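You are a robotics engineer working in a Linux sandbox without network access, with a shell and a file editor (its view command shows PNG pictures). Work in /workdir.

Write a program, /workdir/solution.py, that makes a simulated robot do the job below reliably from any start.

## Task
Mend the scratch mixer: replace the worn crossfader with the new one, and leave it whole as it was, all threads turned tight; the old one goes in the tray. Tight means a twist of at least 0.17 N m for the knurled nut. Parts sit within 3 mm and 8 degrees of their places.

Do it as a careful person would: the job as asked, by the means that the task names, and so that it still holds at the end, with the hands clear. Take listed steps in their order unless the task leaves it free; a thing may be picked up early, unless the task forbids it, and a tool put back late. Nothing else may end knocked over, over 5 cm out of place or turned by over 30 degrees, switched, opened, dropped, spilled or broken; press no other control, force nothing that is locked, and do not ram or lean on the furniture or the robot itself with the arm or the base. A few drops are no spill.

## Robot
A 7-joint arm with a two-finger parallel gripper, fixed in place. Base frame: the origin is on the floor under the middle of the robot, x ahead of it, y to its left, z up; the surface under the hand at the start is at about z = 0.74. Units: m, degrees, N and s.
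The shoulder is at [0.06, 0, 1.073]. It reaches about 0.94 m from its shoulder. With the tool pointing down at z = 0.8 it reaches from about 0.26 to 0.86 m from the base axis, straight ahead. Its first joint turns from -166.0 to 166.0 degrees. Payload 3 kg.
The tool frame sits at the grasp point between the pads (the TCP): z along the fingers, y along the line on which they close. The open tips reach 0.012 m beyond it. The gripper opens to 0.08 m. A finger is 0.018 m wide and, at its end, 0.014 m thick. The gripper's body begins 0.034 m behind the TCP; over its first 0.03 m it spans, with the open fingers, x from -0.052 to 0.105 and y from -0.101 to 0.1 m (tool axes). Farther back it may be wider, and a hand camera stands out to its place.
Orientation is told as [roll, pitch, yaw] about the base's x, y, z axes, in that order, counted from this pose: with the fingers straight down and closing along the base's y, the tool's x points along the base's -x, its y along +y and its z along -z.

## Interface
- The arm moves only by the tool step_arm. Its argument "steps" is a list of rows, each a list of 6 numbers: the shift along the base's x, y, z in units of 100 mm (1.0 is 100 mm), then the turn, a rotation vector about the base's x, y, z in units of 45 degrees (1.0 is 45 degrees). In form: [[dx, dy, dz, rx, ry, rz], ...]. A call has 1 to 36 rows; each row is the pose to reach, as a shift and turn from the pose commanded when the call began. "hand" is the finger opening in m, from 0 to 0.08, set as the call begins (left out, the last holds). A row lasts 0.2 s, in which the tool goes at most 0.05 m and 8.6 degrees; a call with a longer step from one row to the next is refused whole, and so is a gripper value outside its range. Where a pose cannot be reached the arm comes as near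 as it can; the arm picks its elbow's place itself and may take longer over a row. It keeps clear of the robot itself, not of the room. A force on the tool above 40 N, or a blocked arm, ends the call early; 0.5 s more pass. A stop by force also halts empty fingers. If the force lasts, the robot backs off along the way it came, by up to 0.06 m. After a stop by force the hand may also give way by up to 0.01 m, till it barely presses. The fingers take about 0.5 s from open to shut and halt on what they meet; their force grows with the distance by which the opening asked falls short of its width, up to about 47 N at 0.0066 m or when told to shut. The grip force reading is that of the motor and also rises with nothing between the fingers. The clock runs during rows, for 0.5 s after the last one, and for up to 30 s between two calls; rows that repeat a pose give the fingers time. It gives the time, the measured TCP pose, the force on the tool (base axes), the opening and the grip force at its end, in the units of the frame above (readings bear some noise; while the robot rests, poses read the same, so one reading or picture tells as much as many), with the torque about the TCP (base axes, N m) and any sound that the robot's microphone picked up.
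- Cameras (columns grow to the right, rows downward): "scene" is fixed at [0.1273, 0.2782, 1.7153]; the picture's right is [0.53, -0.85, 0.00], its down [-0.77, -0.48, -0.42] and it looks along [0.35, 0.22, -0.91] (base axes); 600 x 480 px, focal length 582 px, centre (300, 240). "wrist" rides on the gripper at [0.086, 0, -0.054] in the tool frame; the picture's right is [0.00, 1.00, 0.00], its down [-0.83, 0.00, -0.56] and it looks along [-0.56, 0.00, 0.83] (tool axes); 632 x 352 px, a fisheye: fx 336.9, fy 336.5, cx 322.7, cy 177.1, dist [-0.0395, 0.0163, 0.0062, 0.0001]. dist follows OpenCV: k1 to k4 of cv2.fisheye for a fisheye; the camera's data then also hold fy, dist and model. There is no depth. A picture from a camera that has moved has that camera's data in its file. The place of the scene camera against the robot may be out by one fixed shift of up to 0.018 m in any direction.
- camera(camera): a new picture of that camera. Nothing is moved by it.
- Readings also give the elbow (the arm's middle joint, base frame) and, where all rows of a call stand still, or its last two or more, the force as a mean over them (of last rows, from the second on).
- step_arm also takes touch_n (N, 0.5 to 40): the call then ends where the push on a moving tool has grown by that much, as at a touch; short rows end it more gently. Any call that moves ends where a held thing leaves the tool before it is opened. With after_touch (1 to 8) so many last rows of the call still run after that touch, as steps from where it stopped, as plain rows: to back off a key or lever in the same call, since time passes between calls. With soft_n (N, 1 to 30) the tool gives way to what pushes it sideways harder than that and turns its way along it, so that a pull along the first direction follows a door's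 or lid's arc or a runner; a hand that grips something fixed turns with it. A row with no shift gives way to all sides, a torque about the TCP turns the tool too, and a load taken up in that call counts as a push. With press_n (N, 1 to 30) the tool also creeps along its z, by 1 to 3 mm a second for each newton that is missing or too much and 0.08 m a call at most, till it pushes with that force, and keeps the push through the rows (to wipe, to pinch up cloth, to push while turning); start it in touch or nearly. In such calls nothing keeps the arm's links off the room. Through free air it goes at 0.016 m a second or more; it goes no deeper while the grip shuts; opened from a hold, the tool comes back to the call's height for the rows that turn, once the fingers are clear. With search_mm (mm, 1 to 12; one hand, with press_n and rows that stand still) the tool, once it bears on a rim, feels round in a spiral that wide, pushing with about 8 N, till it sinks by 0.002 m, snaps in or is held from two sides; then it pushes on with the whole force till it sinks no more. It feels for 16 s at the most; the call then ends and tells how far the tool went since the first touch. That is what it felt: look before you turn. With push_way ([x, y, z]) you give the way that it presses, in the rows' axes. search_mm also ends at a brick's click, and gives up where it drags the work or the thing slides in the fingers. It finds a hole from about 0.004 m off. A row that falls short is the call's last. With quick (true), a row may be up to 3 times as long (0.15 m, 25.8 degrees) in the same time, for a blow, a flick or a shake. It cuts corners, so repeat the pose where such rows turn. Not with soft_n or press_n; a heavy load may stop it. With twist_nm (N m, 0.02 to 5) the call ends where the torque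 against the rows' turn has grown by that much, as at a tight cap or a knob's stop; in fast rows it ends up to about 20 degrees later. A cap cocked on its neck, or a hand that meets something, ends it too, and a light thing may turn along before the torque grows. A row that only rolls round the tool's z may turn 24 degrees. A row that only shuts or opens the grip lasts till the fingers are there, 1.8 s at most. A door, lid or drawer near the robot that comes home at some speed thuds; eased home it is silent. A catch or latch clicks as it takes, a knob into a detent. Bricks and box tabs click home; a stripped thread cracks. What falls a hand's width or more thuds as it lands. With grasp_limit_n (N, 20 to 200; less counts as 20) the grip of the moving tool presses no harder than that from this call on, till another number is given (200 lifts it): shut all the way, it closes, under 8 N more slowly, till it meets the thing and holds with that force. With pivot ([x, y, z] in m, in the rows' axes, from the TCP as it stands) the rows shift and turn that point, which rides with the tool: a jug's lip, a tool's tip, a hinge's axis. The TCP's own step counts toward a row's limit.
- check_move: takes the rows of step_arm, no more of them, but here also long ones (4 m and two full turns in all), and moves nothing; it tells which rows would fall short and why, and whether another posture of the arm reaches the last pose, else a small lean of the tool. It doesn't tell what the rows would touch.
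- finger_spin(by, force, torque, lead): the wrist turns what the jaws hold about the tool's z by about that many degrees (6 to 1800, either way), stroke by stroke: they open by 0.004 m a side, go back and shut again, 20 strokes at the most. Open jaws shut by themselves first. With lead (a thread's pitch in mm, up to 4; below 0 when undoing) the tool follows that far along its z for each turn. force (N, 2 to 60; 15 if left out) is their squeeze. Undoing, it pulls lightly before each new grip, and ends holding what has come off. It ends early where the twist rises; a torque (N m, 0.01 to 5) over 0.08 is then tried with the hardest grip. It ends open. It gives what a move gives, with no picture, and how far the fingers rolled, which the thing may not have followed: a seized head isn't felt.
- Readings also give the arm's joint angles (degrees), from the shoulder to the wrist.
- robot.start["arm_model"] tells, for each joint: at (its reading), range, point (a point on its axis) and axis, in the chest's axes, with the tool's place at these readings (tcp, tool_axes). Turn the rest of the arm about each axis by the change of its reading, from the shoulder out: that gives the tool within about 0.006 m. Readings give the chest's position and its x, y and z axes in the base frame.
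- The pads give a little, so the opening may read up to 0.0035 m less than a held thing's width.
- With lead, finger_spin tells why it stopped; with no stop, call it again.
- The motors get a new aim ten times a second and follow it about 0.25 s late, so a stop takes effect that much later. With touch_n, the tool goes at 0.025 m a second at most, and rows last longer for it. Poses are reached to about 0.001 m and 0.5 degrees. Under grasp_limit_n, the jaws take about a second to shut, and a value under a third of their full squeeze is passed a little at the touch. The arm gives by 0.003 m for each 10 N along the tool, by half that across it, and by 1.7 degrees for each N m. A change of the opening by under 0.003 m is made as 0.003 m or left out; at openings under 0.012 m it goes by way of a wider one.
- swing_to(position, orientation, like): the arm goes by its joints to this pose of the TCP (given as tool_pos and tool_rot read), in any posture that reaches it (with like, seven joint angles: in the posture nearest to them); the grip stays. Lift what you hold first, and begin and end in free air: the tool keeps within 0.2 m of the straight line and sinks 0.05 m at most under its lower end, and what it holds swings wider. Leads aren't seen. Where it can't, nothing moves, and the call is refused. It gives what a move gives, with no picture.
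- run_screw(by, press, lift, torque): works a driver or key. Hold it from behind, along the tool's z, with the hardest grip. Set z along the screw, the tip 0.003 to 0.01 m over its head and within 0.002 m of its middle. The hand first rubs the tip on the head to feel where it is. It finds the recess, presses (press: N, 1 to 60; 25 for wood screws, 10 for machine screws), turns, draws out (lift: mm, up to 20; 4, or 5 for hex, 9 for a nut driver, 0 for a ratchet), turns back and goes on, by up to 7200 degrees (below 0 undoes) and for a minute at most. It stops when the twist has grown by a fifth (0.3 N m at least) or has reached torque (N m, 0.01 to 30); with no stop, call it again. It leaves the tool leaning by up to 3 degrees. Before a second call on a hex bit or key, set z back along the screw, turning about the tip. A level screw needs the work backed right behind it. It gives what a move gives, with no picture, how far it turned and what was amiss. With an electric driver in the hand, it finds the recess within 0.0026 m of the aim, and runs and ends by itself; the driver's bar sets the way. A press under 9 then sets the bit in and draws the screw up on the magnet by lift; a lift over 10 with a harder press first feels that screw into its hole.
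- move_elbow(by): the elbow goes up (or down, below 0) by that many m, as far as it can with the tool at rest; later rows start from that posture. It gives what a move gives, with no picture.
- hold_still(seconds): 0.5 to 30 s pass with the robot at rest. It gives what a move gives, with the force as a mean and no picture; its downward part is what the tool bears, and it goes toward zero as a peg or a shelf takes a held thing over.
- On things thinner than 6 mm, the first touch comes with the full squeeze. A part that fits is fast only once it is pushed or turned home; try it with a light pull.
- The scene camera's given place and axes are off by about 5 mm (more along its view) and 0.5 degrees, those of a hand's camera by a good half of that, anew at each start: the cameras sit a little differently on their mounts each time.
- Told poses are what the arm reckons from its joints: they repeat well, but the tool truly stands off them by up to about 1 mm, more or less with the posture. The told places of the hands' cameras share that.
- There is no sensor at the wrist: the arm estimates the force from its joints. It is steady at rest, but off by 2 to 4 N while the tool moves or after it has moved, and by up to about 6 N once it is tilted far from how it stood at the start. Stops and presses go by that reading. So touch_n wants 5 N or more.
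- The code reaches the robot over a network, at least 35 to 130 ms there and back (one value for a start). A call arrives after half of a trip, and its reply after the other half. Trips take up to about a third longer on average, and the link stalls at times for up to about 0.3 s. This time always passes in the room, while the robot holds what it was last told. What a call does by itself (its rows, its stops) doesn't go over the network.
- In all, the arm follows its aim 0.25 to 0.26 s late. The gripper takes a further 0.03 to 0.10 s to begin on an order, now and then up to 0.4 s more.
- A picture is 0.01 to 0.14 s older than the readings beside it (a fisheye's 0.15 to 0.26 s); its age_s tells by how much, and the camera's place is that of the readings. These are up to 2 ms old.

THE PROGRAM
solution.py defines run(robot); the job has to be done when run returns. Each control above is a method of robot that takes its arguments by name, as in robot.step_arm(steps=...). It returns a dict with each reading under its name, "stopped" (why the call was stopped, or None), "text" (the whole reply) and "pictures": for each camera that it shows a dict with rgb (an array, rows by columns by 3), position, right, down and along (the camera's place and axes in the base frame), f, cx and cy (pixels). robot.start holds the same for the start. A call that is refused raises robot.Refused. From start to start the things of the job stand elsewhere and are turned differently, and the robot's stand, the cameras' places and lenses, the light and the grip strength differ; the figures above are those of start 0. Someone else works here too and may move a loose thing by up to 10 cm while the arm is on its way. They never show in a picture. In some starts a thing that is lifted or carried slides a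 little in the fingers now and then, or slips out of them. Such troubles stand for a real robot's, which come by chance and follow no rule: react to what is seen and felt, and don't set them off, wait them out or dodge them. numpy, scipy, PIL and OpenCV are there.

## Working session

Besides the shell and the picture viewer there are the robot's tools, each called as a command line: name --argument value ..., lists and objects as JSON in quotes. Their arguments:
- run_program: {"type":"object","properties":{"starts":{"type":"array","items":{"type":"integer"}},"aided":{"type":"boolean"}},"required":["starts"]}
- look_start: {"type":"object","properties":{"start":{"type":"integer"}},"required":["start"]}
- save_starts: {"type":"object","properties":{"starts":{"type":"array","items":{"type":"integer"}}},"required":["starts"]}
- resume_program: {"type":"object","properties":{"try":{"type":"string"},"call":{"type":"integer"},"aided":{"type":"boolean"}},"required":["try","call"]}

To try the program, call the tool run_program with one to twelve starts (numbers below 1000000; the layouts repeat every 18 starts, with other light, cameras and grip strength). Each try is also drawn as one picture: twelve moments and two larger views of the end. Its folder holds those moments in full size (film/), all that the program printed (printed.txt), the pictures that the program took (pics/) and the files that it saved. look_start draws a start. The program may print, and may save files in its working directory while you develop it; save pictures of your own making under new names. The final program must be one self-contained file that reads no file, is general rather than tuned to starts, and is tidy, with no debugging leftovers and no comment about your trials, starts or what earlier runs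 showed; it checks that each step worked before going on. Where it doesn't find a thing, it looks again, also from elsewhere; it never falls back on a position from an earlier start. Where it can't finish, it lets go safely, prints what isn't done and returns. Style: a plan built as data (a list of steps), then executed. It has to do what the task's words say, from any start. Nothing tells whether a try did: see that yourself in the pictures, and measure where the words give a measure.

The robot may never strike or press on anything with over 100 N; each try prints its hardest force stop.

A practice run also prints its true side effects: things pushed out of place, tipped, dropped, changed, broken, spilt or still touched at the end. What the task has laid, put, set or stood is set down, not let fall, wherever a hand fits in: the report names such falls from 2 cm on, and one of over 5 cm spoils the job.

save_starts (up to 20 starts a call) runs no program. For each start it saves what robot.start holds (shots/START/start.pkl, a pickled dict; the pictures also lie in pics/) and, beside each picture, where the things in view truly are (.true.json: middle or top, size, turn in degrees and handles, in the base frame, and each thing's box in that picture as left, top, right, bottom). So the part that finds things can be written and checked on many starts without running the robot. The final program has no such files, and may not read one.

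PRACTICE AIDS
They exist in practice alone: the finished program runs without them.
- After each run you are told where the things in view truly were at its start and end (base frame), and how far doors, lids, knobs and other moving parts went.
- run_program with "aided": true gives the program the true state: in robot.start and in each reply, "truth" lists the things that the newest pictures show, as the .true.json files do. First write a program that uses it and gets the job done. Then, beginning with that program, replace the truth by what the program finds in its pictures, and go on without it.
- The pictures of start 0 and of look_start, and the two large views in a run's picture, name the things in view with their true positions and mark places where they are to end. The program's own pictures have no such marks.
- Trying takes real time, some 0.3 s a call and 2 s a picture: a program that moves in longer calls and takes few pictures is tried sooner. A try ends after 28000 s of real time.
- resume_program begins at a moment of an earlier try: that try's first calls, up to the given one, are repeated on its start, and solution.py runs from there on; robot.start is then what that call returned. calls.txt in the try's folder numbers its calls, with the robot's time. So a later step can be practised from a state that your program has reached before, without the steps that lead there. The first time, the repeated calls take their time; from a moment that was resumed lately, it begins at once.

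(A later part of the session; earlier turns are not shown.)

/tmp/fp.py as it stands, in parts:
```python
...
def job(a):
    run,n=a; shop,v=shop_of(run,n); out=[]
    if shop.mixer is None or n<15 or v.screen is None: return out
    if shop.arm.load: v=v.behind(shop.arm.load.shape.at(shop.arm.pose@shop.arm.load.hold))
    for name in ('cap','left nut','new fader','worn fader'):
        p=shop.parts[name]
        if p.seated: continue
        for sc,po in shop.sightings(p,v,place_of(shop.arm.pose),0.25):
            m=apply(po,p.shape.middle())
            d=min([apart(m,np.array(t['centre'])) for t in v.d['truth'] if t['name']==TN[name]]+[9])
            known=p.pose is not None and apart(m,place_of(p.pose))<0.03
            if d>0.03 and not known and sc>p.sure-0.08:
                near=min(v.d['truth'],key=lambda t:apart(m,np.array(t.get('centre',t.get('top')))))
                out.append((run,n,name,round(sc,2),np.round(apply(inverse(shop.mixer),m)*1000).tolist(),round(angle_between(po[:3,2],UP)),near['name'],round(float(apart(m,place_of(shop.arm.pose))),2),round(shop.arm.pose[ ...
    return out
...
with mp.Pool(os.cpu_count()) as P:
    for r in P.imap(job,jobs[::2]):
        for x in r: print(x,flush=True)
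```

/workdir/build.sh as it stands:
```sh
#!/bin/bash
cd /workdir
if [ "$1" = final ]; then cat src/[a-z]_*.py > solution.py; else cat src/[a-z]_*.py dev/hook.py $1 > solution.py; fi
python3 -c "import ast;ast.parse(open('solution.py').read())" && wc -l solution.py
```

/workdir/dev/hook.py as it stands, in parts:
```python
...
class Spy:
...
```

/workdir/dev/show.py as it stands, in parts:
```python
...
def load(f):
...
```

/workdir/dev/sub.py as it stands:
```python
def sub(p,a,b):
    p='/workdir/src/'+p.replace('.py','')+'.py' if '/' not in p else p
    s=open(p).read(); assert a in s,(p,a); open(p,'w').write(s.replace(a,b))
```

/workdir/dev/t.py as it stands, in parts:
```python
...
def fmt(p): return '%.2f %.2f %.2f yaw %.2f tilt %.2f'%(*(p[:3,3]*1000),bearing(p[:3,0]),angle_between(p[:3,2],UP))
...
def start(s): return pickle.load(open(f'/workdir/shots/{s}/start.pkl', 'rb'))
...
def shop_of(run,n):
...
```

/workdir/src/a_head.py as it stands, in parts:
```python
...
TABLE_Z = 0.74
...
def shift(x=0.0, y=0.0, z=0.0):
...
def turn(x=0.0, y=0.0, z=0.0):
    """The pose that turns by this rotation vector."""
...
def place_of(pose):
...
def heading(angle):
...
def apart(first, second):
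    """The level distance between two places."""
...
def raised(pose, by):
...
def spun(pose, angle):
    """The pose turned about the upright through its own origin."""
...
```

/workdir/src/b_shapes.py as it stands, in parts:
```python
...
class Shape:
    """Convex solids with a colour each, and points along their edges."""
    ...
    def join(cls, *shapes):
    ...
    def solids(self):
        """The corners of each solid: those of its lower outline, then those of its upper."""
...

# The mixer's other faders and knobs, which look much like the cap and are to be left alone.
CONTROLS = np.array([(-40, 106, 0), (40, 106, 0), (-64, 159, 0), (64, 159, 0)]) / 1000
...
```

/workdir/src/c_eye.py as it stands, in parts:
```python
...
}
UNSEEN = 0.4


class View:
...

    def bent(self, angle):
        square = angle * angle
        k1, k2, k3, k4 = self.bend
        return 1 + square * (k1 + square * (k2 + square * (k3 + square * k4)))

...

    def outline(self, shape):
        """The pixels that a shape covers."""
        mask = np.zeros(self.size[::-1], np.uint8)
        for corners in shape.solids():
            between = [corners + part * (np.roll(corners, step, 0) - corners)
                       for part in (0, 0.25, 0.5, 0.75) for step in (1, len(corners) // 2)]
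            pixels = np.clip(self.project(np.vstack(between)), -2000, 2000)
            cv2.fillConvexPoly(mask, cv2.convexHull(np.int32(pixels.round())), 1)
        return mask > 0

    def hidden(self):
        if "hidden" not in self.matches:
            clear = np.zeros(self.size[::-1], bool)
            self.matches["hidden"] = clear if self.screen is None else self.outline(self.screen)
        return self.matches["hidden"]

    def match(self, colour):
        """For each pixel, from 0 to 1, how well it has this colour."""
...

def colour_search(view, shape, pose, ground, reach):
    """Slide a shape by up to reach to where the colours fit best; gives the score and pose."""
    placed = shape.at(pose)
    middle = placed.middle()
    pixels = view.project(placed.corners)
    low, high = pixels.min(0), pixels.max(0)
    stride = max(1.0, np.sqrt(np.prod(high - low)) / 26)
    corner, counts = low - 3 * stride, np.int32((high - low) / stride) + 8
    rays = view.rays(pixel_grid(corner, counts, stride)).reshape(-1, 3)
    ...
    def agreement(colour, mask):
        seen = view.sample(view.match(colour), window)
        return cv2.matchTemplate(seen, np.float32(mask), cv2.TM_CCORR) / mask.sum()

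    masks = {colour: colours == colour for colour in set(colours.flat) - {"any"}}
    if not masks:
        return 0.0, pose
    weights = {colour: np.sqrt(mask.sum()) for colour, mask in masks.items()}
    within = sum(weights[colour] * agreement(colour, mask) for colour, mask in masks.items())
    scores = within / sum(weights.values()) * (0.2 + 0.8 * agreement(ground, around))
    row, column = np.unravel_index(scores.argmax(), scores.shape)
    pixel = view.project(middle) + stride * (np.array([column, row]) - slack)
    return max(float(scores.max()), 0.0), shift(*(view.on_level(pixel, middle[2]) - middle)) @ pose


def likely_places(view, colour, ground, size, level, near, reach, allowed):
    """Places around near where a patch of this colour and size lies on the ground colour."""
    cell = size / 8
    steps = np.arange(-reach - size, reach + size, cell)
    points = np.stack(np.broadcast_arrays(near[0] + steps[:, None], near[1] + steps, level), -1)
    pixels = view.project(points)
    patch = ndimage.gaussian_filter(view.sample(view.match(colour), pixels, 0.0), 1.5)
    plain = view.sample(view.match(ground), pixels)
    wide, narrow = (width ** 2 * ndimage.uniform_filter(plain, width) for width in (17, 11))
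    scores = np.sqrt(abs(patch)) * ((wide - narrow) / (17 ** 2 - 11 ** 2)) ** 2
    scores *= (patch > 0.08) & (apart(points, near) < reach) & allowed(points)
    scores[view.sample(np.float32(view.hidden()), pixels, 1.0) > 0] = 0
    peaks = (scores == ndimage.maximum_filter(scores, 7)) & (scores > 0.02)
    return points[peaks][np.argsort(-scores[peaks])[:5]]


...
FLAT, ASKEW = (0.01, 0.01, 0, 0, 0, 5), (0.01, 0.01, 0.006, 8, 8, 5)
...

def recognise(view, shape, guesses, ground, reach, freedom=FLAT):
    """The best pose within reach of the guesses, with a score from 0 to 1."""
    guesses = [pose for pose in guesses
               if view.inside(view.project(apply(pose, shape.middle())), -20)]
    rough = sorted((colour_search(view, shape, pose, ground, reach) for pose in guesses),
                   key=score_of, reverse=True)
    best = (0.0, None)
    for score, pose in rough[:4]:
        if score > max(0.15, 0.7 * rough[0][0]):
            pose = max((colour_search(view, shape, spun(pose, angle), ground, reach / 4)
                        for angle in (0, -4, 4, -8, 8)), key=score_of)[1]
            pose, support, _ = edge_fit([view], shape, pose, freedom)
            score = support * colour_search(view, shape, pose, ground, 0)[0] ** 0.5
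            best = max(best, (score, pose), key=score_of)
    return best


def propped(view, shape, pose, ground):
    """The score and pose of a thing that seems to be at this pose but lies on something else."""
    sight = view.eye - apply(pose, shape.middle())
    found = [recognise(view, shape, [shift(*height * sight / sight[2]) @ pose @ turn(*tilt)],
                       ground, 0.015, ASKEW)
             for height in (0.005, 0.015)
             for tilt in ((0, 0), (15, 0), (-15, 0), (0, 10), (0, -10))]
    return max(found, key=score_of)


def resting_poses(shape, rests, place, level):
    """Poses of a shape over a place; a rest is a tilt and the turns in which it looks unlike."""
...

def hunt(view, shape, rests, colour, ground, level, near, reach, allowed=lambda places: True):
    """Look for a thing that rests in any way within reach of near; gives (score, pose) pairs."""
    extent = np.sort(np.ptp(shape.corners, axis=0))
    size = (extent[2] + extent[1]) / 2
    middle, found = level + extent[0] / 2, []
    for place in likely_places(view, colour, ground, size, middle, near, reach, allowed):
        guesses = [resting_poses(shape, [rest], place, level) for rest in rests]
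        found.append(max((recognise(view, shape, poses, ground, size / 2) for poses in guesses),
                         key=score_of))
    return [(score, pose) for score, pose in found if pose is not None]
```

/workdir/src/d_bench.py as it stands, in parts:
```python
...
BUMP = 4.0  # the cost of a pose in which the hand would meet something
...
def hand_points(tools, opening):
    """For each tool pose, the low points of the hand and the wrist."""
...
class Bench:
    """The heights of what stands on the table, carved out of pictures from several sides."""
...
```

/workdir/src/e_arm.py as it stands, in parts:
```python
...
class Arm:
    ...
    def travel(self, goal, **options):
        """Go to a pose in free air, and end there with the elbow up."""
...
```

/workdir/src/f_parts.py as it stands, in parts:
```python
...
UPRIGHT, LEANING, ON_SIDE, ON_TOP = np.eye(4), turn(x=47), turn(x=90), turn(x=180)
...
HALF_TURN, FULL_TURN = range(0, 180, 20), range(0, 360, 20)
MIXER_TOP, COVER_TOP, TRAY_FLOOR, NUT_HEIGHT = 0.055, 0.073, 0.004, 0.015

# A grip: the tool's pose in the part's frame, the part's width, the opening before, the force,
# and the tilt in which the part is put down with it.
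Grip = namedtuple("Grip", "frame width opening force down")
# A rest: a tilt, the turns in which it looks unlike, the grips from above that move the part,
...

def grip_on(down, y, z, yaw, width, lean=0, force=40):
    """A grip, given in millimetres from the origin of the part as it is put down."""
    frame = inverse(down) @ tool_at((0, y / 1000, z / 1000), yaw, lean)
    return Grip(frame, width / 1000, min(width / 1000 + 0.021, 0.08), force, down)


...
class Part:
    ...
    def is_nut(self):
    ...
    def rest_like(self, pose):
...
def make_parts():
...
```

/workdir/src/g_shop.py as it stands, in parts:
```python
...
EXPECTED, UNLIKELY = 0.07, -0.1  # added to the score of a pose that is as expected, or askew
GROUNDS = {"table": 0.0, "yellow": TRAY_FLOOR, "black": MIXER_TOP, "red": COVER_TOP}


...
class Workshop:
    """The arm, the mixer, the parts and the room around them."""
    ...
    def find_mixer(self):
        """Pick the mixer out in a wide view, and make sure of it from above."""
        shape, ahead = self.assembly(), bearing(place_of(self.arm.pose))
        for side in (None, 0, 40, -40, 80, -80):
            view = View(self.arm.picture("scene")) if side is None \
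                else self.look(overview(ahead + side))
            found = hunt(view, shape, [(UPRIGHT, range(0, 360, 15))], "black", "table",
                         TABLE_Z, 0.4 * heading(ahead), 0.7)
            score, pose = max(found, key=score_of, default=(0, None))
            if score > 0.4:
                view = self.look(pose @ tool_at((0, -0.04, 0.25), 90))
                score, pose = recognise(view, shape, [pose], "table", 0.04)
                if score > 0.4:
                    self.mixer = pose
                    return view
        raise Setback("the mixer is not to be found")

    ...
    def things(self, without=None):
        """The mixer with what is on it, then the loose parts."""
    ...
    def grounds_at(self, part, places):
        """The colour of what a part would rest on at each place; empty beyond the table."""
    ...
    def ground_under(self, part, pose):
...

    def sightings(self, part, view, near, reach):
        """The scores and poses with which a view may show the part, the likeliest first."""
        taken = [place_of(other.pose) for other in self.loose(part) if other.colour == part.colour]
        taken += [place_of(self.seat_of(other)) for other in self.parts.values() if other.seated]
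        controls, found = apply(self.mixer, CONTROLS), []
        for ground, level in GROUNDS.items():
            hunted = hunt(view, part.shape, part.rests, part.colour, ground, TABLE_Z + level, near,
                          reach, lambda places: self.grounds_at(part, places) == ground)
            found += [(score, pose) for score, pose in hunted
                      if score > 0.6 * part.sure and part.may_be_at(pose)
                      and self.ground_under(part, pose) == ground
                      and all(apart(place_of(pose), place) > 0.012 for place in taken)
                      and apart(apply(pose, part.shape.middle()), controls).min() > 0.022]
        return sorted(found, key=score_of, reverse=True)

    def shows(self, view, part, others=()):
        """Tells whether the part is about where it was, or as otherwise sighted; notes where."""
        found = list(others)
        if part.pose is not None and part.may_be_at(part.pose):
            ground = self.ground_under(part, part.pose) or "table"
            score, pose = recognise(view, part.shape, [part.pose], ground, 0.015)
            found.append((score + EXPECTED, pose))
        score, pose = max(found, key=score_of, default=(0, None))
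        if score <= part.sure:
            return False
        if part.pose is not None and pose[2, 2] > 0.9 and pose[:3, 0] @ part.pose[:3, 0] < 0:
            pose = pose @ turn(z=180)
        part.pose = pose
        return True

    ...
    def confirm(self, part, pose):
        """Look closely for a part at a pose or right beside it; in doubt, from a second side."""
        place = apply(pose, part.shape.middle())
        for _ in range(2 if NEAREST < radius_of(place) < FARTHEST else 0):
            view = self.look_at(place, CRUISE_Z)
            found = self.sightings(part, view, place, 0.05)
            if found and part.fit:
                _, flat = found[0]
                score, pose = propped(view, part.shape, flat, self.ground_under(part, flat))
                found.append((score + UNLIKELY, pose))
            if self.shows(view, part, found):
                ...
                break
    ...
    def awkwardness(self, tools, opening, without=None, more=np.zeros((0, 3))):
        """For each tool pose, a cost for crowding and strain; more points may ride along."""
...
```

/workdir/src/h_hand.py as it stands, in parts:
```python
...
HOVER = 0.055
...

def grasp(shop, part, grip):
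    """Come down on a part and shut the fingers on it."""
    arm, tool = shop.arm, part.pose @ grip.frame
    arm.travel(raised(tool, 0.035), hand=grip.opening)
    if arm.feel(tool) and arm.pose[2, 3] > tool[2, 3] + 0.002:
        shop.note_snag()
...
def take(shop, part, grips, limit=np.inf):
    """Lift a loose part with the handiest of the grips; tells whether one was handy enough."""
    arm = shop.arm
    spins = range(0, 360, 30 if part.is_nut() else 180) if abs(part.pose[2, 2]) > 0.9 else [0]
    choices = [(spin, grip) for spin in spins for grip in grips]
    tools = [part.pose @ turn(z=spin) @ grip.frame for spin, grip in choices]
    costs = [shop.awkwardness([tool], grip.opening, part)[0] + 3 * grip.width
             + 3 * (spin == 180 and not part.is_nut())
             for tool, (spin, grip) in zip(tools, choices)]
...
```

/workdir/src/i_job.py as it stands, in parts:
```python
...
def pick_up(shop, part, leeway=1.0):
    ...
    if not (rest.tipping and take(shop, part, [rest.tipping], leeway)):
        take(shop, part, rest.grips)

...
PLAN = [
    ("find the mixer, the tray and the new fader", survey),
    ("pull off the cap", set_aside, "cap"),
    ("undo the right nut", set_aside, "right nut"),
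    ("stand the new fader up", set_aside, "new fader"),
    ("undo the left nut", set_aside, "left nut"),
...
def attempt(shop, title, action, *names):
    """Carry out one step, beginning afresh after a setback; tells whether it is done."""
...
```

View /workdir/runs/035_start58/film.png

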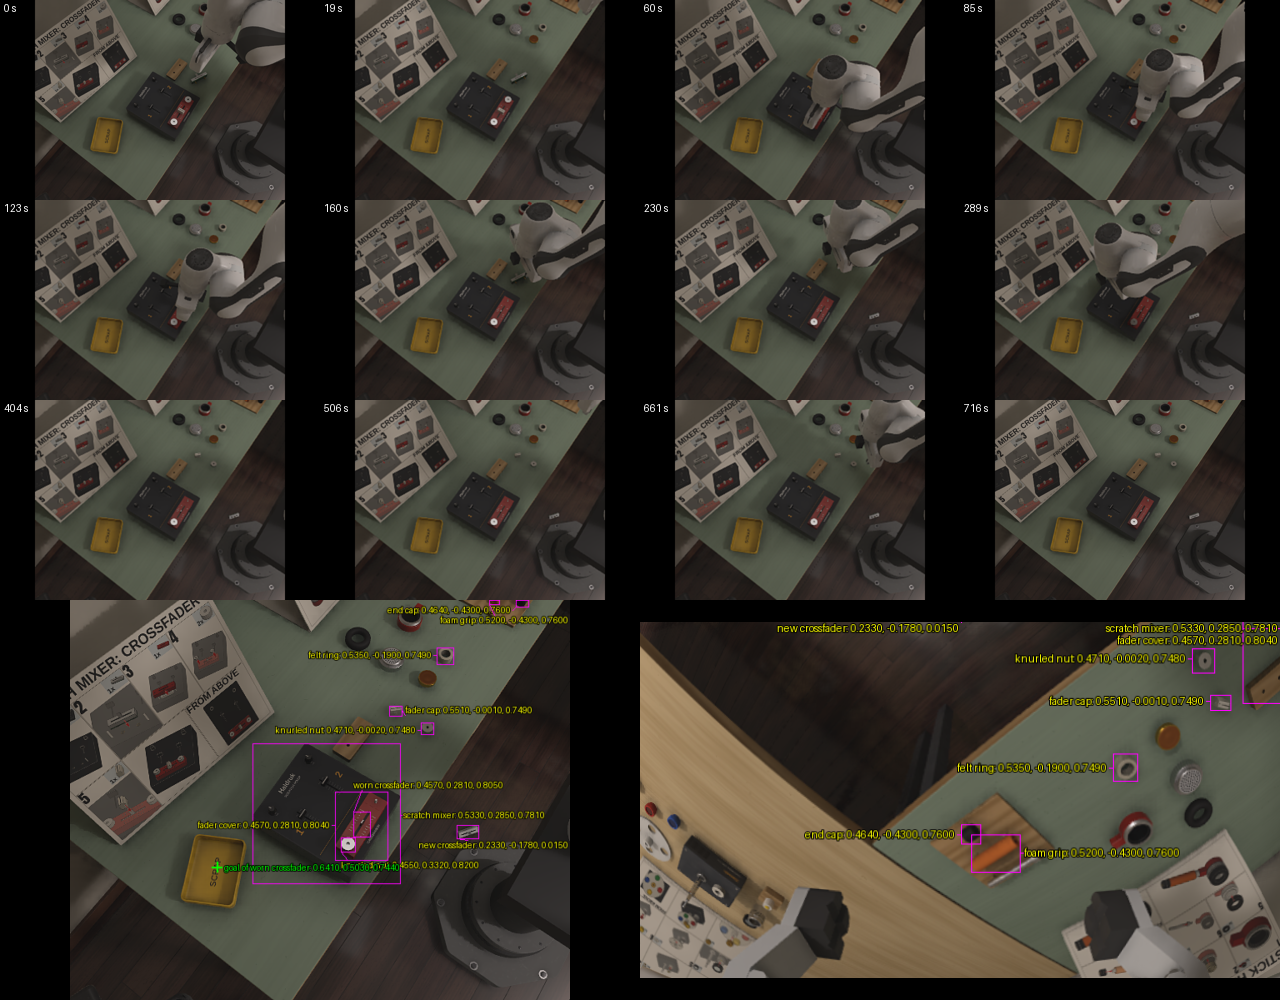

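```bash
cd /workdir && cp -r src old/src_035 && cat > /tmp/ed.py <<'EOF'
exec(open('/workdir/dev/sub.py').read())
sub('c_eye','''UNSEEN = 0.4
''','''GROUNDS = {"table": 0.0, "yellow": 0.004, "black": 0.055, "red": 0.073}
UNSEEN = 0.4
''')
sub('c_eye','''    def bent(self, angle):''','''    def among(self, things):
        """The same picture, in which these known things pass for table."""
        plain = self.match("table")
        for corners, colour in zip(things.solids(), things.colours):
            as_expected = self.match(colour) if colour in GROUNDS else UNSEEN
            plain = np.maximum(plain, np.float32(as_expected) * self.outline([corners]))
        view = copy.copy(self)
        view.matches = {**self.matches, "table": plain}
        return view

    def bent(self, angle):''')
sub('c_eye','''    def outline(self, shape):
        """The pixels that a shape covers."""
        mask = np.zeros(self.size[::-1], np.uint8)
        for corners in shape.solids():
''','''    def outline(self, solids):
        """The pixels that the solids cover."""
        mask = np.zeros(self.size[::-1], np.uint8)
        for corners in solids:
''')
sub('c_eye','''            clear = np.zeros(self.size[::-1], bool)
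            self.matches["hidden"] = clear if self.screen is None else self.outline(self.screen)
''','''            self.matches["hidden"] = self.outline(self.screen.solids() if self.screen else [])
''')
sub('c_eye','def colour_search(view, shape, pose, ground, reach):','def colour_search(view, shape, pose, reach):')
sub('c_eye','agreement(ground, around)','agreement("table", around)')
sub('c_eye','''def likely_places(view, colour, ground, size, level, near, reach, allowed):
    """Places around near where a patch of this colour and size lies on the ground colour."""''','''def likely_places(view, colour, size, level, near, reach, allowed):
    """Places around near where a patch of this colour and size lies by itself."""''')
sub('c_eye','view.match(ground), pixels)','view.match("table"), pixels)')
sub('c_eye','def recognise(view, shape, guesses, ground, reach, freedom=FLAT):','def recognise(view, shape, guesses, reach, freedom=FLAT):')
sub('c_eye','colour_search(view, shape, pose, ground, reach) for','colour_search(view, shape, pose, reach) for')
sub('c_eye','spun(pose, angle), ground, reach / 4)','spun(pose, angle), reach / 4)')
sub('c_eye','colour_search(view, shape, pose, ground, 0)','colour_search(view, shape, pose, 0)')
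sub('c_eye','def propped(view, shape, pose, ground):','def propped(view, shape, pose):')
sub('c_eye','                       ground, 0.015, ASKEW)','                       0.015, ASKEW)')
sub('c_eye','def hunt(view, shape, rests, colour, ground, level,','def hunt(view, shape, rests, colour, level,')
sub('c_eye','likely_places(view, colour, ground, size,','likely_places(view, colour, size,')
sub('c_eye','''        found.append(max((recognise(view, shape, poses, ground, size / 2) for poses in guesses),
''','''        found.append(max((recognise(view, shape, poses, size / 2) for poses in guesses),
''')
sub('c_eye','''GROUNDS = {"table": 0.0, "yellow": 0.004, "black": 0.055, "red": 0.073}
''','''# What a loose part can lie on, by its colour: the table, the tray, the mixer and the cover.
GROUNDS = {"table": 0.0, "yellow": TRAY_FLOOR, "black": MIXER_TOP, "red": COVER_TOP}
''')
sub('f_parts','''MIXER_TOP, COVER_TOP, TRAY_FLOOR, NUT_HEIGHT = 0.055, 0.073, 0.004, 0.015
''','')
sub('b_shapes','''# The mixer's other faders''','''MIXER_TOP, COVER_TOP, TRAY_FLOOR, NUT_HEIGHT = 0.055, 0.073, 0.004, 0.015
# The mixer's other faders''')
sub('g_shop','''GROUNDS = {"table": 0.0, "yellow": TRAY_FLOOR, "black": MIXER_TOP, "red": COVER_TOP}
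''','')
sub('g_shop','''            found = hunt(view, shape, [(UPRIGHT, range(0, 360, 15))], "black", "table",
                         TABLE_Z, 0.4 * heading(ahead), 0.7)''','''            found = hunt(view, shape, [(UPRIGHT, range(0, 360, 15))], "black", TABLE_Z,
                         0.4 * heading(ahead), 0.7)''')
sub('g_shop','recognise(view, shape, [pose], "table", 0.04)','recognise(view, shape, [pose], 0.04)')
sub('g_shop','''        for ground, level in GROUNDS.items():
            hunted = hunt(view, part.shape, part.rests, part.colour, ground, TABLE_Z + level, near,
                          reach, lambda places: self.grounds_at(part, places) == ground)
''','''        view = self.in_search_of(part, view)
        for ground, level in GROUNDS.items():
            hunted = hunt(view, part.shape, part.rests, part.colour, TABLE_Z + level, near, reach,
                          lambda places: self.grounds_at(part, places) == ground)
''')
sub('g_shop','''    def sightings(self, part''','''    def in_search_of(self, part, view):
        return view.among(Shape.join(*self.things(without=part)))

    def sightings(self, part''')
sub('g_shop','''            ground = self.ground_under(part, part.pose) or "table"
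            score, pose = recognise(view, part.shape, [part.pose], ground, 0.015)
''','''            score, pose = recognise(self.in_search_of(part, view), part.shape, [part.pose], 0.015)
''')
sub('g_shop','''                _, flat = found[0]
                score, pose = propped(view, part.shape, flat, self.ground_under(part, flat))
''','''                score, pose = propped(self.in_search_of(part, view), part.shape, found[0][1])
''')
EOF
python3 /tmp/ed.py; grep -n "ground" src/*.py | cut -c1-130; cat > /tmp/q.py <<'EOF'
exec(open('/workdir/dev/t.py').read())
for run,n,name in (('035_start56',36,'left nut'),('035_start56',37,'left nut'),('035_start56',38,'left nut'),('035_start59',16,'cap'),('035_start59',17,'cap'),('035_start59',18,'cap'),('035_start59',20,'cap'),('035_start59',21,'cap')):
    shop,v=shop_of(run,n); p=shop.parts[name]
    tn={'left nut':'knurled nut','cap':'fader cap'}[name]
    c=min([np.array(t['centre']) for t in v.d['truth'] if t['name']==tn]+[np.array([.507,.267,.821])],key=lambda c:apart(c,place_of(p.pose)))
    t0=time.time(); f=shop.sightings(p,v,c,0.05); print(run,n,'%.1fs'%(time.time()-t0),[('%.2f'%s,fmt(q)) for s,q in f[:3]])
    if f: s,q=propped(shop.in_search_of(p,v),p.shape,f[0][1]); print('    propped %.2f'%s,q is not None and fmt(q))
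    print('    shows %.2f'%recognise(shop.in_search_of(p,v),p.shape,[p.pose],.015)[0])
EOF
python3 /tmp/q.py
```

```text
src/g_shop.py:120:    def grounds_at(self, part, places):
src/g_shop.py:123:        grounds = np.where(self.bench.table, "table", "").astype("U6")
src/g_shop.py:125:            grounds[self.bench.patch(tray.placed().corners)] = "yellow"
src/g_shop.py:126:        grounds[self.bench.patch(apply(self.mixer, draw_mixer().corners))] = "black"
src/g_shop.py:128:            grounds[self.bench.patch(apply(self.seat_of(cover), cover.shape.corners))] = "red"
src/g_shop.py:129:        return grounds[tuple(np.moveaxis(self.bench.cells(places), -1, 0))]
src/g_shop.py:131:    def ground_under(self, part, pose):
src/g_shop.py:132:        return str(self.grounds_at(part, apply(pose, part.shape.middle())))
src/g_shop.py:143:        for ground, level in GROUNDS.items():
src/g_shop.py:145:                          lambda places: self.grounds_at(part, places) == ground)
src/g_shop.py:148:                      and self.ground_under(part, pose) == ground
src/h_hand.py:119:    ground = apron(part, pose)
src/h_hand.py:120:    covered = (view.sample(view.match("table"), view.project(ground)[None]) < 0.15).mean()
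src/h_hand.py:127:        shop.bench.block(ground)
035_start56 36 1.7s [('0.53', '558.38 426.72 740.00 yaw -4.11 tilt 0.00'), ('0.43', '565.82 430.47 800.40 yaw 71.83 tilt 47.00'), ('0.33', '626.23 412.92 825.05 yaw -89.35 tilt 90.00')]
    propped 0.54 558.71 427.19 738.72 yaw -8.29 tilt 1.94
    shows 0.27
035_start56 37 1.5s [('0.62', '561.08 432.95 755.05 yaw -7.44 tilt 180.00'), ('0.38', '575.23 447.80 800.40 yaw 74.52 tilt 47.00'), ('0.37', '575.03 447.70 800.40 yaw 74.84 tilt 47.00')]
    propped 0.63 561.07 432.47 755.96 yaw -7.12 tilt 179.31
    shows 0.12
035_start56 38 1.4s [('0.46', '560.01 431.84 755.05 yaw -1.18 tilt 180.00')]
    propped 0.48 561.47 432.00 752.83 yaw -9.17 tilt 178.28
    shows 0.46
035_start59 16 3.4s [('0.36', '584.14 264.21 802.50 yaw 13.12 tilt 90.00'), ('0.36', '567.49 300.72 795.00 yaw 71.64 tilt 0.00'), ('0.34', '520.94 270.14 824.90 yaw 125.95 tilt 90.00')]
    propped 0.39 582.39 263.10 806.98 yaw -88.66 tilt 97.81
    shows 0.29
035_start59 17 3.4s [('0.51', '509.00 260.96 820.50 yaw -134.79 tilt 90.00'), ('0.50', '512.66 202.53 802.50 yaw 139.26 tilt 90.00'), ('0.43', '537.44 252.56 802.50 yaw 126.19 tilt 90.00')]
    propped 0.79 507.54 260.31 823.12 yaw 89.76 tilt 108.71
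    shows 0.00
035_start59 18 3.6s [('0.38', '580.50 306.74 795.00 yaw 56.70 tilt 0.00'), ('0.37', '567.73 264.31 802.50 yaw 121.13 tilt 90.00')]
    propped 0.35 573.41 290.44 810.89 yaw 56.34 tilt 16.19
    shows 0.25
035_start59 20 0.1s []
    shows 0.00
035_start59 21 3.3s [('0.46', '556.40 320.32 806.90 yaw -134.73 tilt 90.00'), ('0.46', '551.77 303.08 806.90 yaw -167.26 tilt 90.00'), ('0.46', '507.15 262.28 820.50 yaw -140.52 tilt 90.00')]
    propped 0.50 556.84 296.06 814.28 yaw -144.31 tilt 85.79
    shows 0.35
```

```bash
cd /workdir && cat > /tmp/ed.py <<'EOF'
exec(open('/workdir/dev/sub.py').read())
sub('g_shop','''            if found and part.fit:
                score, pose = propped(self.in_search_of(part, view), part.shape, found[0][1])
''','''            for _, flat in found[:2] if part.fit else []:
                score, pose = propped(self.in_search_of(part, view), part.shape, flat)
''')
EOF
python3 /tmp/ed.py; sed -i 's/sc>p.sure-0.08/sc>p.sure-0.0/; s/jobs\[::2\]/jobs[::3]/; s/round(shop.arm.pose\[2,3\],2)/round(float(shop.arm.pose[2,3]),2)/' /tmp/fp.py; OMP_NUM_THREADS=1 OPENBLAS_NUM_THREADS=1 timeout 570 python3 /tmp/fp.py
```

```text
841
('033_start44', 46, 'cap', 0.56, [-150.0, -16.0, 12.0], 90, 'scrap tray', 0.15, 0.85)
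('033_start44', 46, 'cap', 0.56, [-150.0, -16.0, 12.0], 90, 'scrap tray', 0.15, 0.85)
('033_start44', 46, 'cap', 0.56, [-150.0, -16.0, 12.0], 90, 'scrap tray', 0.15, 0.85)
('033_start45', 20, 'cap', 0.63, [202.0, 283.0, 7.0], 90, 'new crossfader', 0.22, 0.81)
('033_start45', 47, 'worn fader', 0.42, [-34.0, 10.0, 75.0], 0, 'new crossfader', 0.03, 0.86)
('033_start47', 16, 'cap', 0.58, [-10.0, -44.0, 12.0], 90, 'fader cover', 0.23, 0.81)
('033_start47', 52, 'worn fader', 0.51, [264.0, -51.0, 15.0], 47, 'knurled nut', 0.22, 0.86)
('033_start48', 20, 'cap', 0.53, [3.0, -39.0, 12.0], 90, 'fader cover', 0.28, 0.81)
('033_start48', 44, 'worn fader', 0.43, [313.0, 274.0, 11.0], 90, 'fader cover', 0.36, 0.77)
('033_start48', 50, 'worn fader', 0.46, [-50.0, -59.0, 20.0], 0, 'fader cover', 0.08, 0.86)
('033_start50', 31, 'cap', 0.54, [-35.0, -48.0, 12.0], 90, 'knurled nut', 0.28, 0.82)
('033_start50', 34, 'cap', 0.54, [-99.0, -21.0, 12.0], 90, 'fader cover', 0.25, 0.81)
('033_start50', 37, 'cap', 0.57, [265.0, 261.0, 9.0], 0, 'new crossfader', 0.18, 0.81)
('033_start50', 67, 'cap', 0.55, [71.0, -35.0, 63.0], 90, 'knurled nut', 0.08, 0.87)
('033_start51', 17, 'cap', 0.59, [-12.0, -44.0, 9.0], 0, 'fader cover', 0.24, 0.81)
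('033_start51', 50, 'worn fader', 0.48, [-52.0, -47.0, 20.0], 0, 'fader cover', 0.07, 0.86)
```

```bash
cd /workdir && cat > /tmp/ed.py <<'EOF'
exec(open('/workdir/dev/sub.py').read())
sub('f_parts','''# and the tilt in which the part is put down with it.
Grip = namedtuple("Grip", "frame width opening force down")''','''# the tilt in which the part is put down with it, and a cost that ranks it among the others.
Grip = namedtuple("Grip", "frame width opening force down cost")''')
sub('f_parts','def grip_on(down, y, z, yaw, width, lean=0, force=40):','def grip_on(down, y, z, yaw, width, lean=0, force=25):')
sub('f_parts','''    return Grip(frame, width / 1000, min(width / 1000 + 0.021, 0.08), force, down)
''','''    return Grip(frame, width / 1000, min(width + 21, 80) / 1000, force, down, 0.003 * width)


def laid_over(grip):
    """A grip from above with the hand leaning aside, for a part that lies close to a wall."""
    frame = grip.frame @ shift(z=0.003) @ turn(y=-30) @ shift(z=-0.006)
    return grip._replace(frame=frame, cost=grip.cost + 2 * BUMP)
''')
sub('h_hand','''    spins = range(0, 360, 30 if part.is_nut() else 180) if''','''    spins = range(0, 360, 20 if part.is_nut() else 180) if''')
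sub('h_hand','''part)[0] + 3 * grip.width
''','''part)[0] + grip.cost
''')
sub('i_job','''        take(shop, part, rest.grips)''','''        take(shop, part, [*rest.grips, *map(laid_over, rest.grips)])''')
EOF
python3 /tmp/ed.py; cat > /tmp/q.py <<'EOF'
exec(open('/workdir/dev/t.py').read())
import re
shop,v=shop_of('035_start56',38); p=shop.parts['left nut']; rest=p.rest_like(p.pose)
res=[]; t0=time.time()
for s in range(0,360,20):
    for i,g in enumerate([*rest.grips,*map(laid_over,rest.grips)]):
        t=p.pose@turn(z=s)@g.frame; res.append((round(shop.awkwardness([t],g.opening,p)[0]+g.cost,1),s,i,fmt(t),t))
print(time.time()-t0)
for r in sorted(res,key=lambda r:r[0])[:8]: print(r[:4], 'low %.1f'%(1000*(hand_points(r[4][None],.045)[0][:,2].min()-TABLE_Z)))
for n,p in make_parts().items():
    for r in p.rests:
        for g in r.grips[:1]+r.grips[2:3]:
            po=resting_poses(p.shape,[(r.tilt,[0])],(0,0),0)[0]
            print(n,[ '%.1f'%(1000*hand_points((po@x.frame)[None],.045)[0][:,2].min()) for x in (g,laid_over(g))],end='; ')
EOF
python3 /tmp/q.py; sed -n '90,100p' runs/035_start58/calls.txt | cut -c1-200
```

```text
1.0967090129852295
(np.float64(25.3), 0, 2, '558.11 432.98 757.25 yaw 179.26 tilt 150.00') low 2.4
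(np.float64(25.3), 180, 3, '558.11 432.98 757.25 yaw 179.26 tilt 150.00') low 2.4
(np.float64(29.2), 20, 2, '558.30 434.00 757.25 yaw 159.26 tilt 150.00') low 2.4
(np.float64(29.2), 200, 3, '558.30 434.00 757.25 yaw 159.26 tilt 150.00') low 2.4
(np.float64(33.1), 160, 3, '558.28 431.95 757.25 yaw -160.74 tilt 150.00') low 2.4
(np.float64(33.1), 340, 2, '558.28 431.95 757.25 yaw -160.74 tilt 150.00') low 2.4
(np.float64(34.8), 0, 0, '561.11 432.94 755.05 yaw 179.26 tilt 180.00') low 3.0
(np.float64(34.8), 180, 1, '561.11 432.94 755.05 yaw 179.26 tilt 180.00') low 3.0
cap ['2.0', '1.3']; cap ['4.9', '4.2']; cap ['2.5', '1.8']; cover ['3.0', '2.3']; worn fader ['11.8', '11.1']; worn fader ['5.0', '4.3']; worn fader ['14.0', '13.3']; worn fader ['7.0', '6.3']; new fader ['11.8', '11.1']; new fader ['5.0', '4.3']; new fader ['14.0', '13.3']; new fader ['7.0', '6.3']; left nut ['4.0', '3.3']; left nut ['4.4', '3.7']; left nut ['3.0', '2.4']; left nut ['3.0', '2.4']; right nut ['4.0', '3.3']; right nut ['4.4', '3.7']; right nut ['3.0', '2.4']; right nut ['3.0', '2.4']; 90 162.0 s step_arm
91 162.0 s camera
92 163.0 s step_arm
93 166.0 s step_arm
94 167.3 s step_arm
95 167.4 s camera
96 169.0 s step_arm
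97 169.6 s check_move
98 171.0 s step_arm
99 172.0 s step_arm
100 172.0 s check_move
```

```bash
cd /workdir && cat dev/twist.py; grep -n "camera" runs/035_start56/calls.txt | sed -n '35,37p'; grep -n "camera" runs/035_start59/calls.txt | sed -n '16p'
```

```text
def run(robot):
    robot.start.setdefault("arm_model", {"point": [[0.06,0,0]]*2})
    arm = Arm(Spy(robot))
    print(robot.start["joint angles"])
    arm.travel(tool_at((*place_of(arm.aim)[:2], 0.87), bearing(place_of(arm.aim)) + 45))
    print(open('log.txt').read())
193:193 373.9 s camera
196:196 375.7 s camera
199:199 381.4 s camera
45:45 60.6 s camera
```

```bash
cd /workdir && cat > dev/res.py <<'EOF'

# ---- dev: go on from a saved view
RUN, VIEW, STEP, COUNT = '035_start56', 35, 'undo the left nut', 1
def run(robot):
    robot.start.setdefault("arm_model", {"point": [[0.06, 0, 0]] * 2})
    shop = Workshop(Spy(robot))
    s = pickle.load(open(f'/workdir/runs/{RUN}/v{VIEW:03d}.pkl', 'rb'))['state']
    shop.trim, shop.mixer = s['trim'], s['mixer']
    for k, p in s['parts'].items(): vars(shop.parts[k]).update(p); shop.parts[k].grip = shop.parts[k].top_grip
    shop.bench = Bench.__new__(Bench); vars(shop.bench).update(pickle.load(open(f'/workdir/runs/{RUN}/bench.pkl', 'rb')))
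    i = [p[0] for p in PLAN].index(STEP)
    for step in PLAN[i:i + COUNT]:
        try: print(step[0], attempt(shop, *step))
        except Exception: print(traceback.format_exc()[-700:])
EOF
./build.sh dev/res.py
```

```text
1745 solution.py
```

resume_program --try "035_start56" --call 193 --aided true

```text
start 56: the program ran to its end; ended at 482 s after 76 calls; force stops 1, the hardest at 40 N; side effects: none; picture: runs/036_start56/film.png
truly, at the start (base frame, m): scratch mixer middle [0.687, 0.442, 0.781], turned -96.0 degrees; fader cover middle [0.612, 0.451, 0.804], turned -96.0 degrees; fader cap middle [0.612, 0.451, 0.824], turned -96.0 degrees; new crossfader middle [0.465, 0.373, 0.751], turned 172.0 degrees; knurled nut middle [0.617, 0.501, 0.82], turned -96.0 degrees; knurled nut middle [0.606, 0.4, 0.82], turned -96.0 degrees; worn crossfader middle [0.612, 0.451, 0.805], turned -96.0 degrees; scrap tray top [0.578, 0.636, 0.744], turned -96.0 degrees; felt ring middle [0.535, -0.04, 0.749], turned -90.0 degrees; speaker driver middle [0.535, 0.04, 0.748], turned -90.0 degrees; end cap middle [0.464, -0.28, 0.76], turned -90.0 degrees; grille cap middle [0.63, 0.04, 0.75], turned -90.0 degrees; foam grip middle [0.52, -0.28, 0.76], turned -177.0 degrees; ear cup middle [0.655, -0.091, 0.753], turned -90.0 degrees; handle parts holder middle [0.52, -0.28, 0.748], turned -90.0 degrees; handle stem middle [0.576, -0.278, 0.757], turned -25.0 degrees
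truly, at the end (base frame, m): scratch mixer middle [0.687, 0.444, 0.781], turned -96.0 degrees; fader cover middle [0.612, 0.453, 0.804], turned -96.0 degrees; fader cap middle [0.472, 0.467, 0.749], turned -75.0 degrees; new crossfader middle [0.692, 0.247, 0.765], turned -179.0 degrees; knurled nut middle [0.471, 0.207, 0.748], turned -138.0 degrees; knurled nut middle [0.692, 0.247, 0.748], turned -104.0 degrees; worn crossfader middle [0.611, 0.452, 0.805], turned -96.0 degrees; scrap tray top [0.578, 0.636, 0.744], turned -96.0 degrees; spare part holder middle [0.585, 0.26, 0.747], turned -90.0 degrees; grille cap middle [0.63, 0.04, 0.75], turned -90.0 degrees; ear pad middle [0.725, 0.035, 0.749], turned -90.0 degrees; scratch mixer channel two fader middle [0.712, 0.401, 0.801], slid to 0.036 (shut 0.0, open 0.045); scratch mixer channel two gain knob middle [0.762, 0.372, 0.803], turned to -0.0 degrees (shut -140.0, open 140.0); scratch mixer channel one fader middle [0.72, 0.481, 0.801], slid to 0.036 (shut 0.0, open 0.045); scratch mixer channel one gain knob middle [0.775, 0.499, 0.803], turned to -0.0 degrees (shut -140.0, open 140.0)
truly, parts that move: scratch mixer channel one fader slides from 0 (shut) to 45 (open) mm: 36 at the start, 36 to 36 on the way, 36 at the end; scratch mixer channel two fader slides from 0 (shut) to 45 (open) mm: 36 at the start, 36 to 36 on the way, 36 at the end; scratch mixer channel one gain knob turns from -140 (shut) to 140 (open) degrees: 0 at the start, 0 to 0 on the way, -0 at the end; scratch mixer channel two gain knob turns from -140 (shut) to 140 (open) degrees: 0 at the start, 0 to 0 on the way, -0 at the end
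undo the left nut: the arm was stopped on its way
undo the left nut True
```

```bash
cd /workdir && grep -v " view " runs/036_start56/log.txt | head -60 | cut -c1-250
```

```text
[  0    0.0] ===== undo the left nut
[  1    0.0] chose cost 0.06 (best 0.06) (519.9 372.2 865.0 yaw -99.4 tilt 180.0) wind 0
[  2  375.0]    x2 {'hand': 0.08} [520.1, 371.7, 864.3] [-0.2, -0.3, 80.7] F [0.4, 0.0, 0.4] gap 79.8 J 56 25 -18 118 12 37 -50 
[  3  375.0] sightings left nut []
[  3  375.0] shows left nut False 0.17 [] (519.9 372.1 850.8 yaw -101.8 tilt 0.1) TRUE d=[-41.1, -58.8, 111.4] yaw 59.0 tilt 180
[  4  375.0] chose cost 0.02 (best 0.02) (505.9 341.4 940.0 yaw -114.4 tilt 180.0) wind -13
[  5  377.7]    x5 {'hand': 0.08} [505.8, 341.6, 940.1] [0.1, -0.2, 65.6] F [-0.5, 0.1, -0.3] gap 79.8 J 60 13 -23 123 7 44 -33 
[  6  377.7] sightings left nut [('0.58', '(558.7 427.2 740.0 yaw -0.3 tilt 0.0)'), ('0.49', '(473.2 450.2 752.0 yaw -174.7 tilt 90.0)'), ('0.47', '(677.2 245.9 740.0 yaw -3.9 tilt 0.0)'), ('0.38', '(628.3 467.7 825.0 yaw -3.7 tilt 90.0)'), ('0.37', 
[  7  377.7] chose cost 0.03 (best 0.03) (558.7 427.2 865.0 yaw -97.6 tilt 180.0) wind 0
[  8  383.0]    x4 {'hand': 0.08} [558.4, 426.9, 864.7] [0.3, 0.0, 82.4] F [-0.4, 0.1, 0.6] gap 79.8 J 55 34 -16 102 13 45 -50 
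[  9  383.0] sightings left nut [('0.59', '(561.2 431.2 755.0 yaw 9.1 tilt 180.0)'), ('0.37', '(573.8 436.7 800.4 yaw 89.7 tilt 47.0)'), ('0.33', '(629.8 418.7 818.4 yaw -66.3 tilt 47.0)')]
[  9  383.0] shows left nut True 0.11 ['0.59', '0.37', '0.33', '0.51', '0.30'] (561.2 431.2 755.0 yaw 9.1 tilt 180.0) TRUE d=[0.2, 0.2, 0.5] yaw 59.0 tilt 180
[  9  383.0] none of cost 18.75
[ 10  383.0] chose cost 25.28 (best 25.28) (558.2 431.3 757.2 yaw 179.1 tilt 150.0) wind -84
[ 11  389.9]    x12 {'hand': 0.045} [558.2, 430.9, 812.5] [0.1, -30.1, -0.9] F [-0.2, -0.8, -2.4] gap 44.8 J 87 50 -42 114 30 9 32 
[ 11  389.9] ELBOW OUT
[ 12  392.0]    move_elbow {'by': 0.3} [558.0, 431.6, 812.7] [0.1, -30.1, -0.8] F [0.8, -1.5, -1.8] gap 44.8 J 65 39 -25 114 -34 10 81 out of reach, approached as far as the arm can: row 1
[ 13  393.0]    x2  [558.6, 431.1, 812.4] [0.1, -30.0, -0.8] F [0.2, -0.5, -1.6] gap 44.8 J 65 39 -25 113 -34 10 81 
[ 14  393.0] shows left nut True 0.52 [] (561.4 432.0 755.0 yaw -88.3 tilt 180.0) TRUE d=[0.4, 1.0, 0.5] yaw 59.0 tilt 180
[ 15  394.2]    x2 {'hand': 0.045} [558.1, 431.7, 802.0] [-0.9, -29.8, 0.9] F [-1.2, -0.4, -2.1] gap 44.8 J 64 41 -25 113 -34 10 80 stopped in row 2: the force on the tool passed its limit at 40 N (the readings are from after the stop); the commanded
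[ 15  394.2] !!!!! SETBACK the arm was stopped on its way
[ 16  395.2]    x1 {'hand': 0.0608} [557.9, 431.8, 802.3] [-0.4, -30.1, 0.6] F [-0.9, 0.8, -1.2] gap 60.6 J 65 41 -26 113 -34 9 81 
[ 17  397.0]    x6  [558.3, 431.6, 864.8] [-0.4, -30.0, 0.6] F [1.0, -1.2, -3.7] gap 60.8 J 64 32 -24 116 -33 15 76 
[ 18  397.0] chose cost 0.04 (best 0.04) (561.4 432.0 865.0 yaw -97.4 tilt 180.0) wind 0
[ 19  399.4]    x8 {'hand': 0.08} [561.7, 431.9, 864.7] [0.4, 0.1, 82.4] F [0.5, -0.9, -0.6] gap 79.8 J 17 37 26 100 -21 47 -28 
[ 20  399.4] sightings left nut [('0.55', '(560.8 431.7 755.0 yaw 8.2 tilt 180.0)'), ('0.36', '(574.5 442.3 800.4 yaw 89.9 tilt 47.0)')]
[ 20  399.4] shows left nut True 0.56 ['0.55', '0.36', '0.47', '0.26'] (560.8 431.6 755.0 yaw -80.2 tilt 180.0) TRUE d=[-0.2, 0.6, 0.5] yaw 59.0 tilt 180
[ 20  399.4] none of cost 21.96
[ 21  399.4] chose cost 27.68 (best 27.68) (557.8 432.2 757.2 yaw 169.8 tilt 150.0) wind -93
[ 22  406.6]    x12 {'hand': 0.045} [557.6, 432.7, 812.4] [0.3, -30.1, -10.2] F [0.0, -0.6, -1.3] gap 44.8 J 65 40 -24 111 -34 17 90 
[ 23  406.6] shows left nut True 0.54 [] (561.0 432.0 755.0 yaw 83.2 tilt 180.0) TRUE d=[0.0, 1.0, 0.5] yaw 59.0 tilt 180
[ 24  407.9]    x2 {'hand': 0.045} [558.6, 432.2, 791.8] [0.1, -30.0, -6.6] F [0.3, -0.8, -2.9] gap 44.8 J 65 42 -24 111 -35 13 88 
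[ 25  410.9]    x12 {'touch_n': 7} [558.2, 431.9, 757.5] [0.1, -30.0, -6.6] F [1.3, -0.7, -1.6] gap 44.8 J 65 47 -25 109 -35 10 90 
[ 26  412.5]    x1 {'hand': 0} [558.2, 431.9, 757.4] [0.1, -30.0, -7.0] F [1.2, -0.9, -1.6] gap 23.6 J 65 47 -25 109 -35 11 91 
[ 27  412.5] in hand left nut True [0.65, 0.71, 0.61] off [-2.1  0.1  3. ] [ 0.2  6.5 -0.1] TRUE d=[2.6, 0.3, -1.8] yaw 59.0 tilt 180
[ 28  414.3]    x5  [558.2, 432.1, 812.2] [0.1, -30.0, -7.0] F [0.5, -1.5, -3.4] gap 23.6 J 65 39 -24 112 -34 15 87 
[ 29  414.3] chose cost 0.75 (best 0.75) (468.9 192.5 758.5 yaw -60.0 tilt 124.0) wind 53
[ 30  420.8]    x19  [475.5, 182.0, 812.8] [0.5, -36.5, 119.7] F [-0.6, -0.5, 0.5] gap 23.6 J -67 72 70 135 -50 49 -78 
[ 30  420.8] ELBOW OUT
[ 31  423.2]    move_elbow {'by': 0.3} [475.3, 182.0, 813.2] [0.4, -36.4, 119.7] F [0.3, 0.3, 1.0] gap 23.6 J -23 25 36 137 32 39 -135 out of reach, approached as far as the arm can: row 1
[ 32  424.3]    x2  [475.1, 181.8, 812.9] [0.5, -36.4, 119.7] F [0.5, 0.3, 1.0] gap 23.6 J -23 25 37 137 32 39 -135 
[ 33  424.3] in hand left nut True [0.61, 0.65, 0.65] off [-2.1  0.1  3. ] [ 0.2  6.5 -0.1] TRUE d=[-1.4, 3.5, -0.7] yaw -174.0 tilt 174
[ 34  425.4]    x2  [474.6, 182.1, 783.1] [0.5, -36.4, 119.7] F [0.0, 1.4, 0.4] gap 23.6 J -22 30 35 136 30 35 -136 
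[ 35  428.3]    x12 {'touch_n': 7} [474.9, 182.6, 757.5] [0.5, -36.4, 119.7] F [-0.5, 0.4, 2.5] gap 23.6 J -20 34 33 134 30 32 -138 stopped in row 11: TOUCH
[ 36  429.7]    x1 {'hand': 0.045} [475.4, 182.4, 757.9] [0.0, -36.5, 120.0] F [-1.1, -0.8, 0.5] gap 44.5 J -20 34 33 135 30 32 -138 
[ 37  431.3]    x5  [475.1, 181.9, 812.8] [0.1, -36.5, 119.9] F [-0.5, 0.3, -2.3] gap 44.5 J -23 24 36 137 32 39 -136 
[ 38  431.3] shows left nut True 0.55 [] (473.8 185.1 755.0 yaw -150.1 tilt 179.8) TRUE d=[0.8, 0.1, -0.5] yaw -175.0 tilt 179
[ 39  431.3] chose cost 0.01 (best 0.01) (473.8 185.1 865.0 yaw -113.7 tilt 180.0) wind 0
[ 40  434.1]    x9 {'hand': 0.08} [474.2, 184.9, 865.5] [-0.3, -0.1, 66.3] F [-0.3, 0.3, -1.1] gap 79.6 J 0 7 23 146 -6 26 -37 
[ 41  434.1] sightings left nut [('0.60', '(473.5 184.7 755.0 yaw 0.6 tilt 180.0)')]
[ 41  434.1] shows left nut True 0.60 ['0.60', '0.52'] (473.5 184.7 755.0 yaw -149.9 tilt 179.8) TRUE d=[0.5, -0.3, -0.5] yaw -175.0 tilt 179
[ 42  434.1] chose cost 0.32 (best 0.32) (470.8 189.5 758.5 yaw -59.7 tilt 123.9) wind 53
[ 43  437.8]    x10 {'hand': 0.045} [470.6, 190.1, 813.5] [0.4, 56.2, 120.4] F [-0.6, -1.9, -1.7] gap 44.5 J 22 26 19 133 -71 69 -21 
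[ 44  437.8] shows left nut True 0.65 [] (473.3 183.8 755.0 yaw -142.1 tilt 179.8) TRUE d=[0.3, -1.2, -0.5] yaw -175.0 tilt 179
[ 45  439.0]    x2 {'hand': 0.045} [469.9, 188.2, 793.4] [0.6, 56.2, 128.5] F [1.2, -1.7, -1.6] gap 44.5 J 23 28 18 135 -80 66 -19 
[ 46  442.0]    x12 {'touch_n': 7} [470.2, 188.4, 759.0] [0.6, 56.2, 128.5] F [-1.2, -1.7, -2.8] gap 44.5 J 24 33 16 132 -83 66 -16 
[ 47  443.8]    x1 {'hand': 0} [470.3, 188.5, 759.1] [-0.1, 56.1, 127.9] F [-0.9, -2.1, -3.3] gap 23.5 J 23 33 16 133 -83 66 -15 
[ 48  443.8] in hand left nut True [0.8, 0.98, 0.98] off [-0.4  0.   0.4] [0. 0. 0.] TRUE d=[0.7, 0.1, -0.5] yaw -175.0 tilt 180
[ 49  445.6]    x5  [470.1, 188.3, 813.7] [-0.2, 56.1, 127.8] F [0.2, -2.4, -4.5] gap 23.5 J 22 24 18 137 -79 65 -21 
[ 50  445.6] chose cost 0.83 (best 0.83) (487.9 215.1 758.5 yaw -60.0 tilt 124.0) wind 51
```

```bash
cd /workdir && cat > /tmp/ed.py <<'EOF'
exec(open('/workdir/dev/sub.py').read())
sub('f_parts','shift(z=0.003) @ turn(y=-30)','shift(0.002, 0, 0.003) @ turn(y=-30)')
sub('h_hand','''def grasp(shop, part, grip):
    """Come down on a part and shut the fingers on it."""
    arm, tool = shop.arm, part.pose @ grip.frame
    arm.travel(raised(tool, 0.035), hand=grip.opening)
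''','''def grasp(shop, part, grip):
    """Come down on a part and shut the fingers on it."""
    arm, tool = shop.arm, part.pose @ grip.frame
    arm.travel(raised(tool, 0.035 if part.seated else HOVER), hand=grip.opening)
''')
EOF
python3 /tmp/ed.py; sed -i "s/^RUN, VIEW.*/RUN, VIEW, STEP, COUNT = '035_start59', 16, 'pull off the cap', 1/" dev/res.py; ./build.sh dev/res.py
```

```text
1745 solution.py
```

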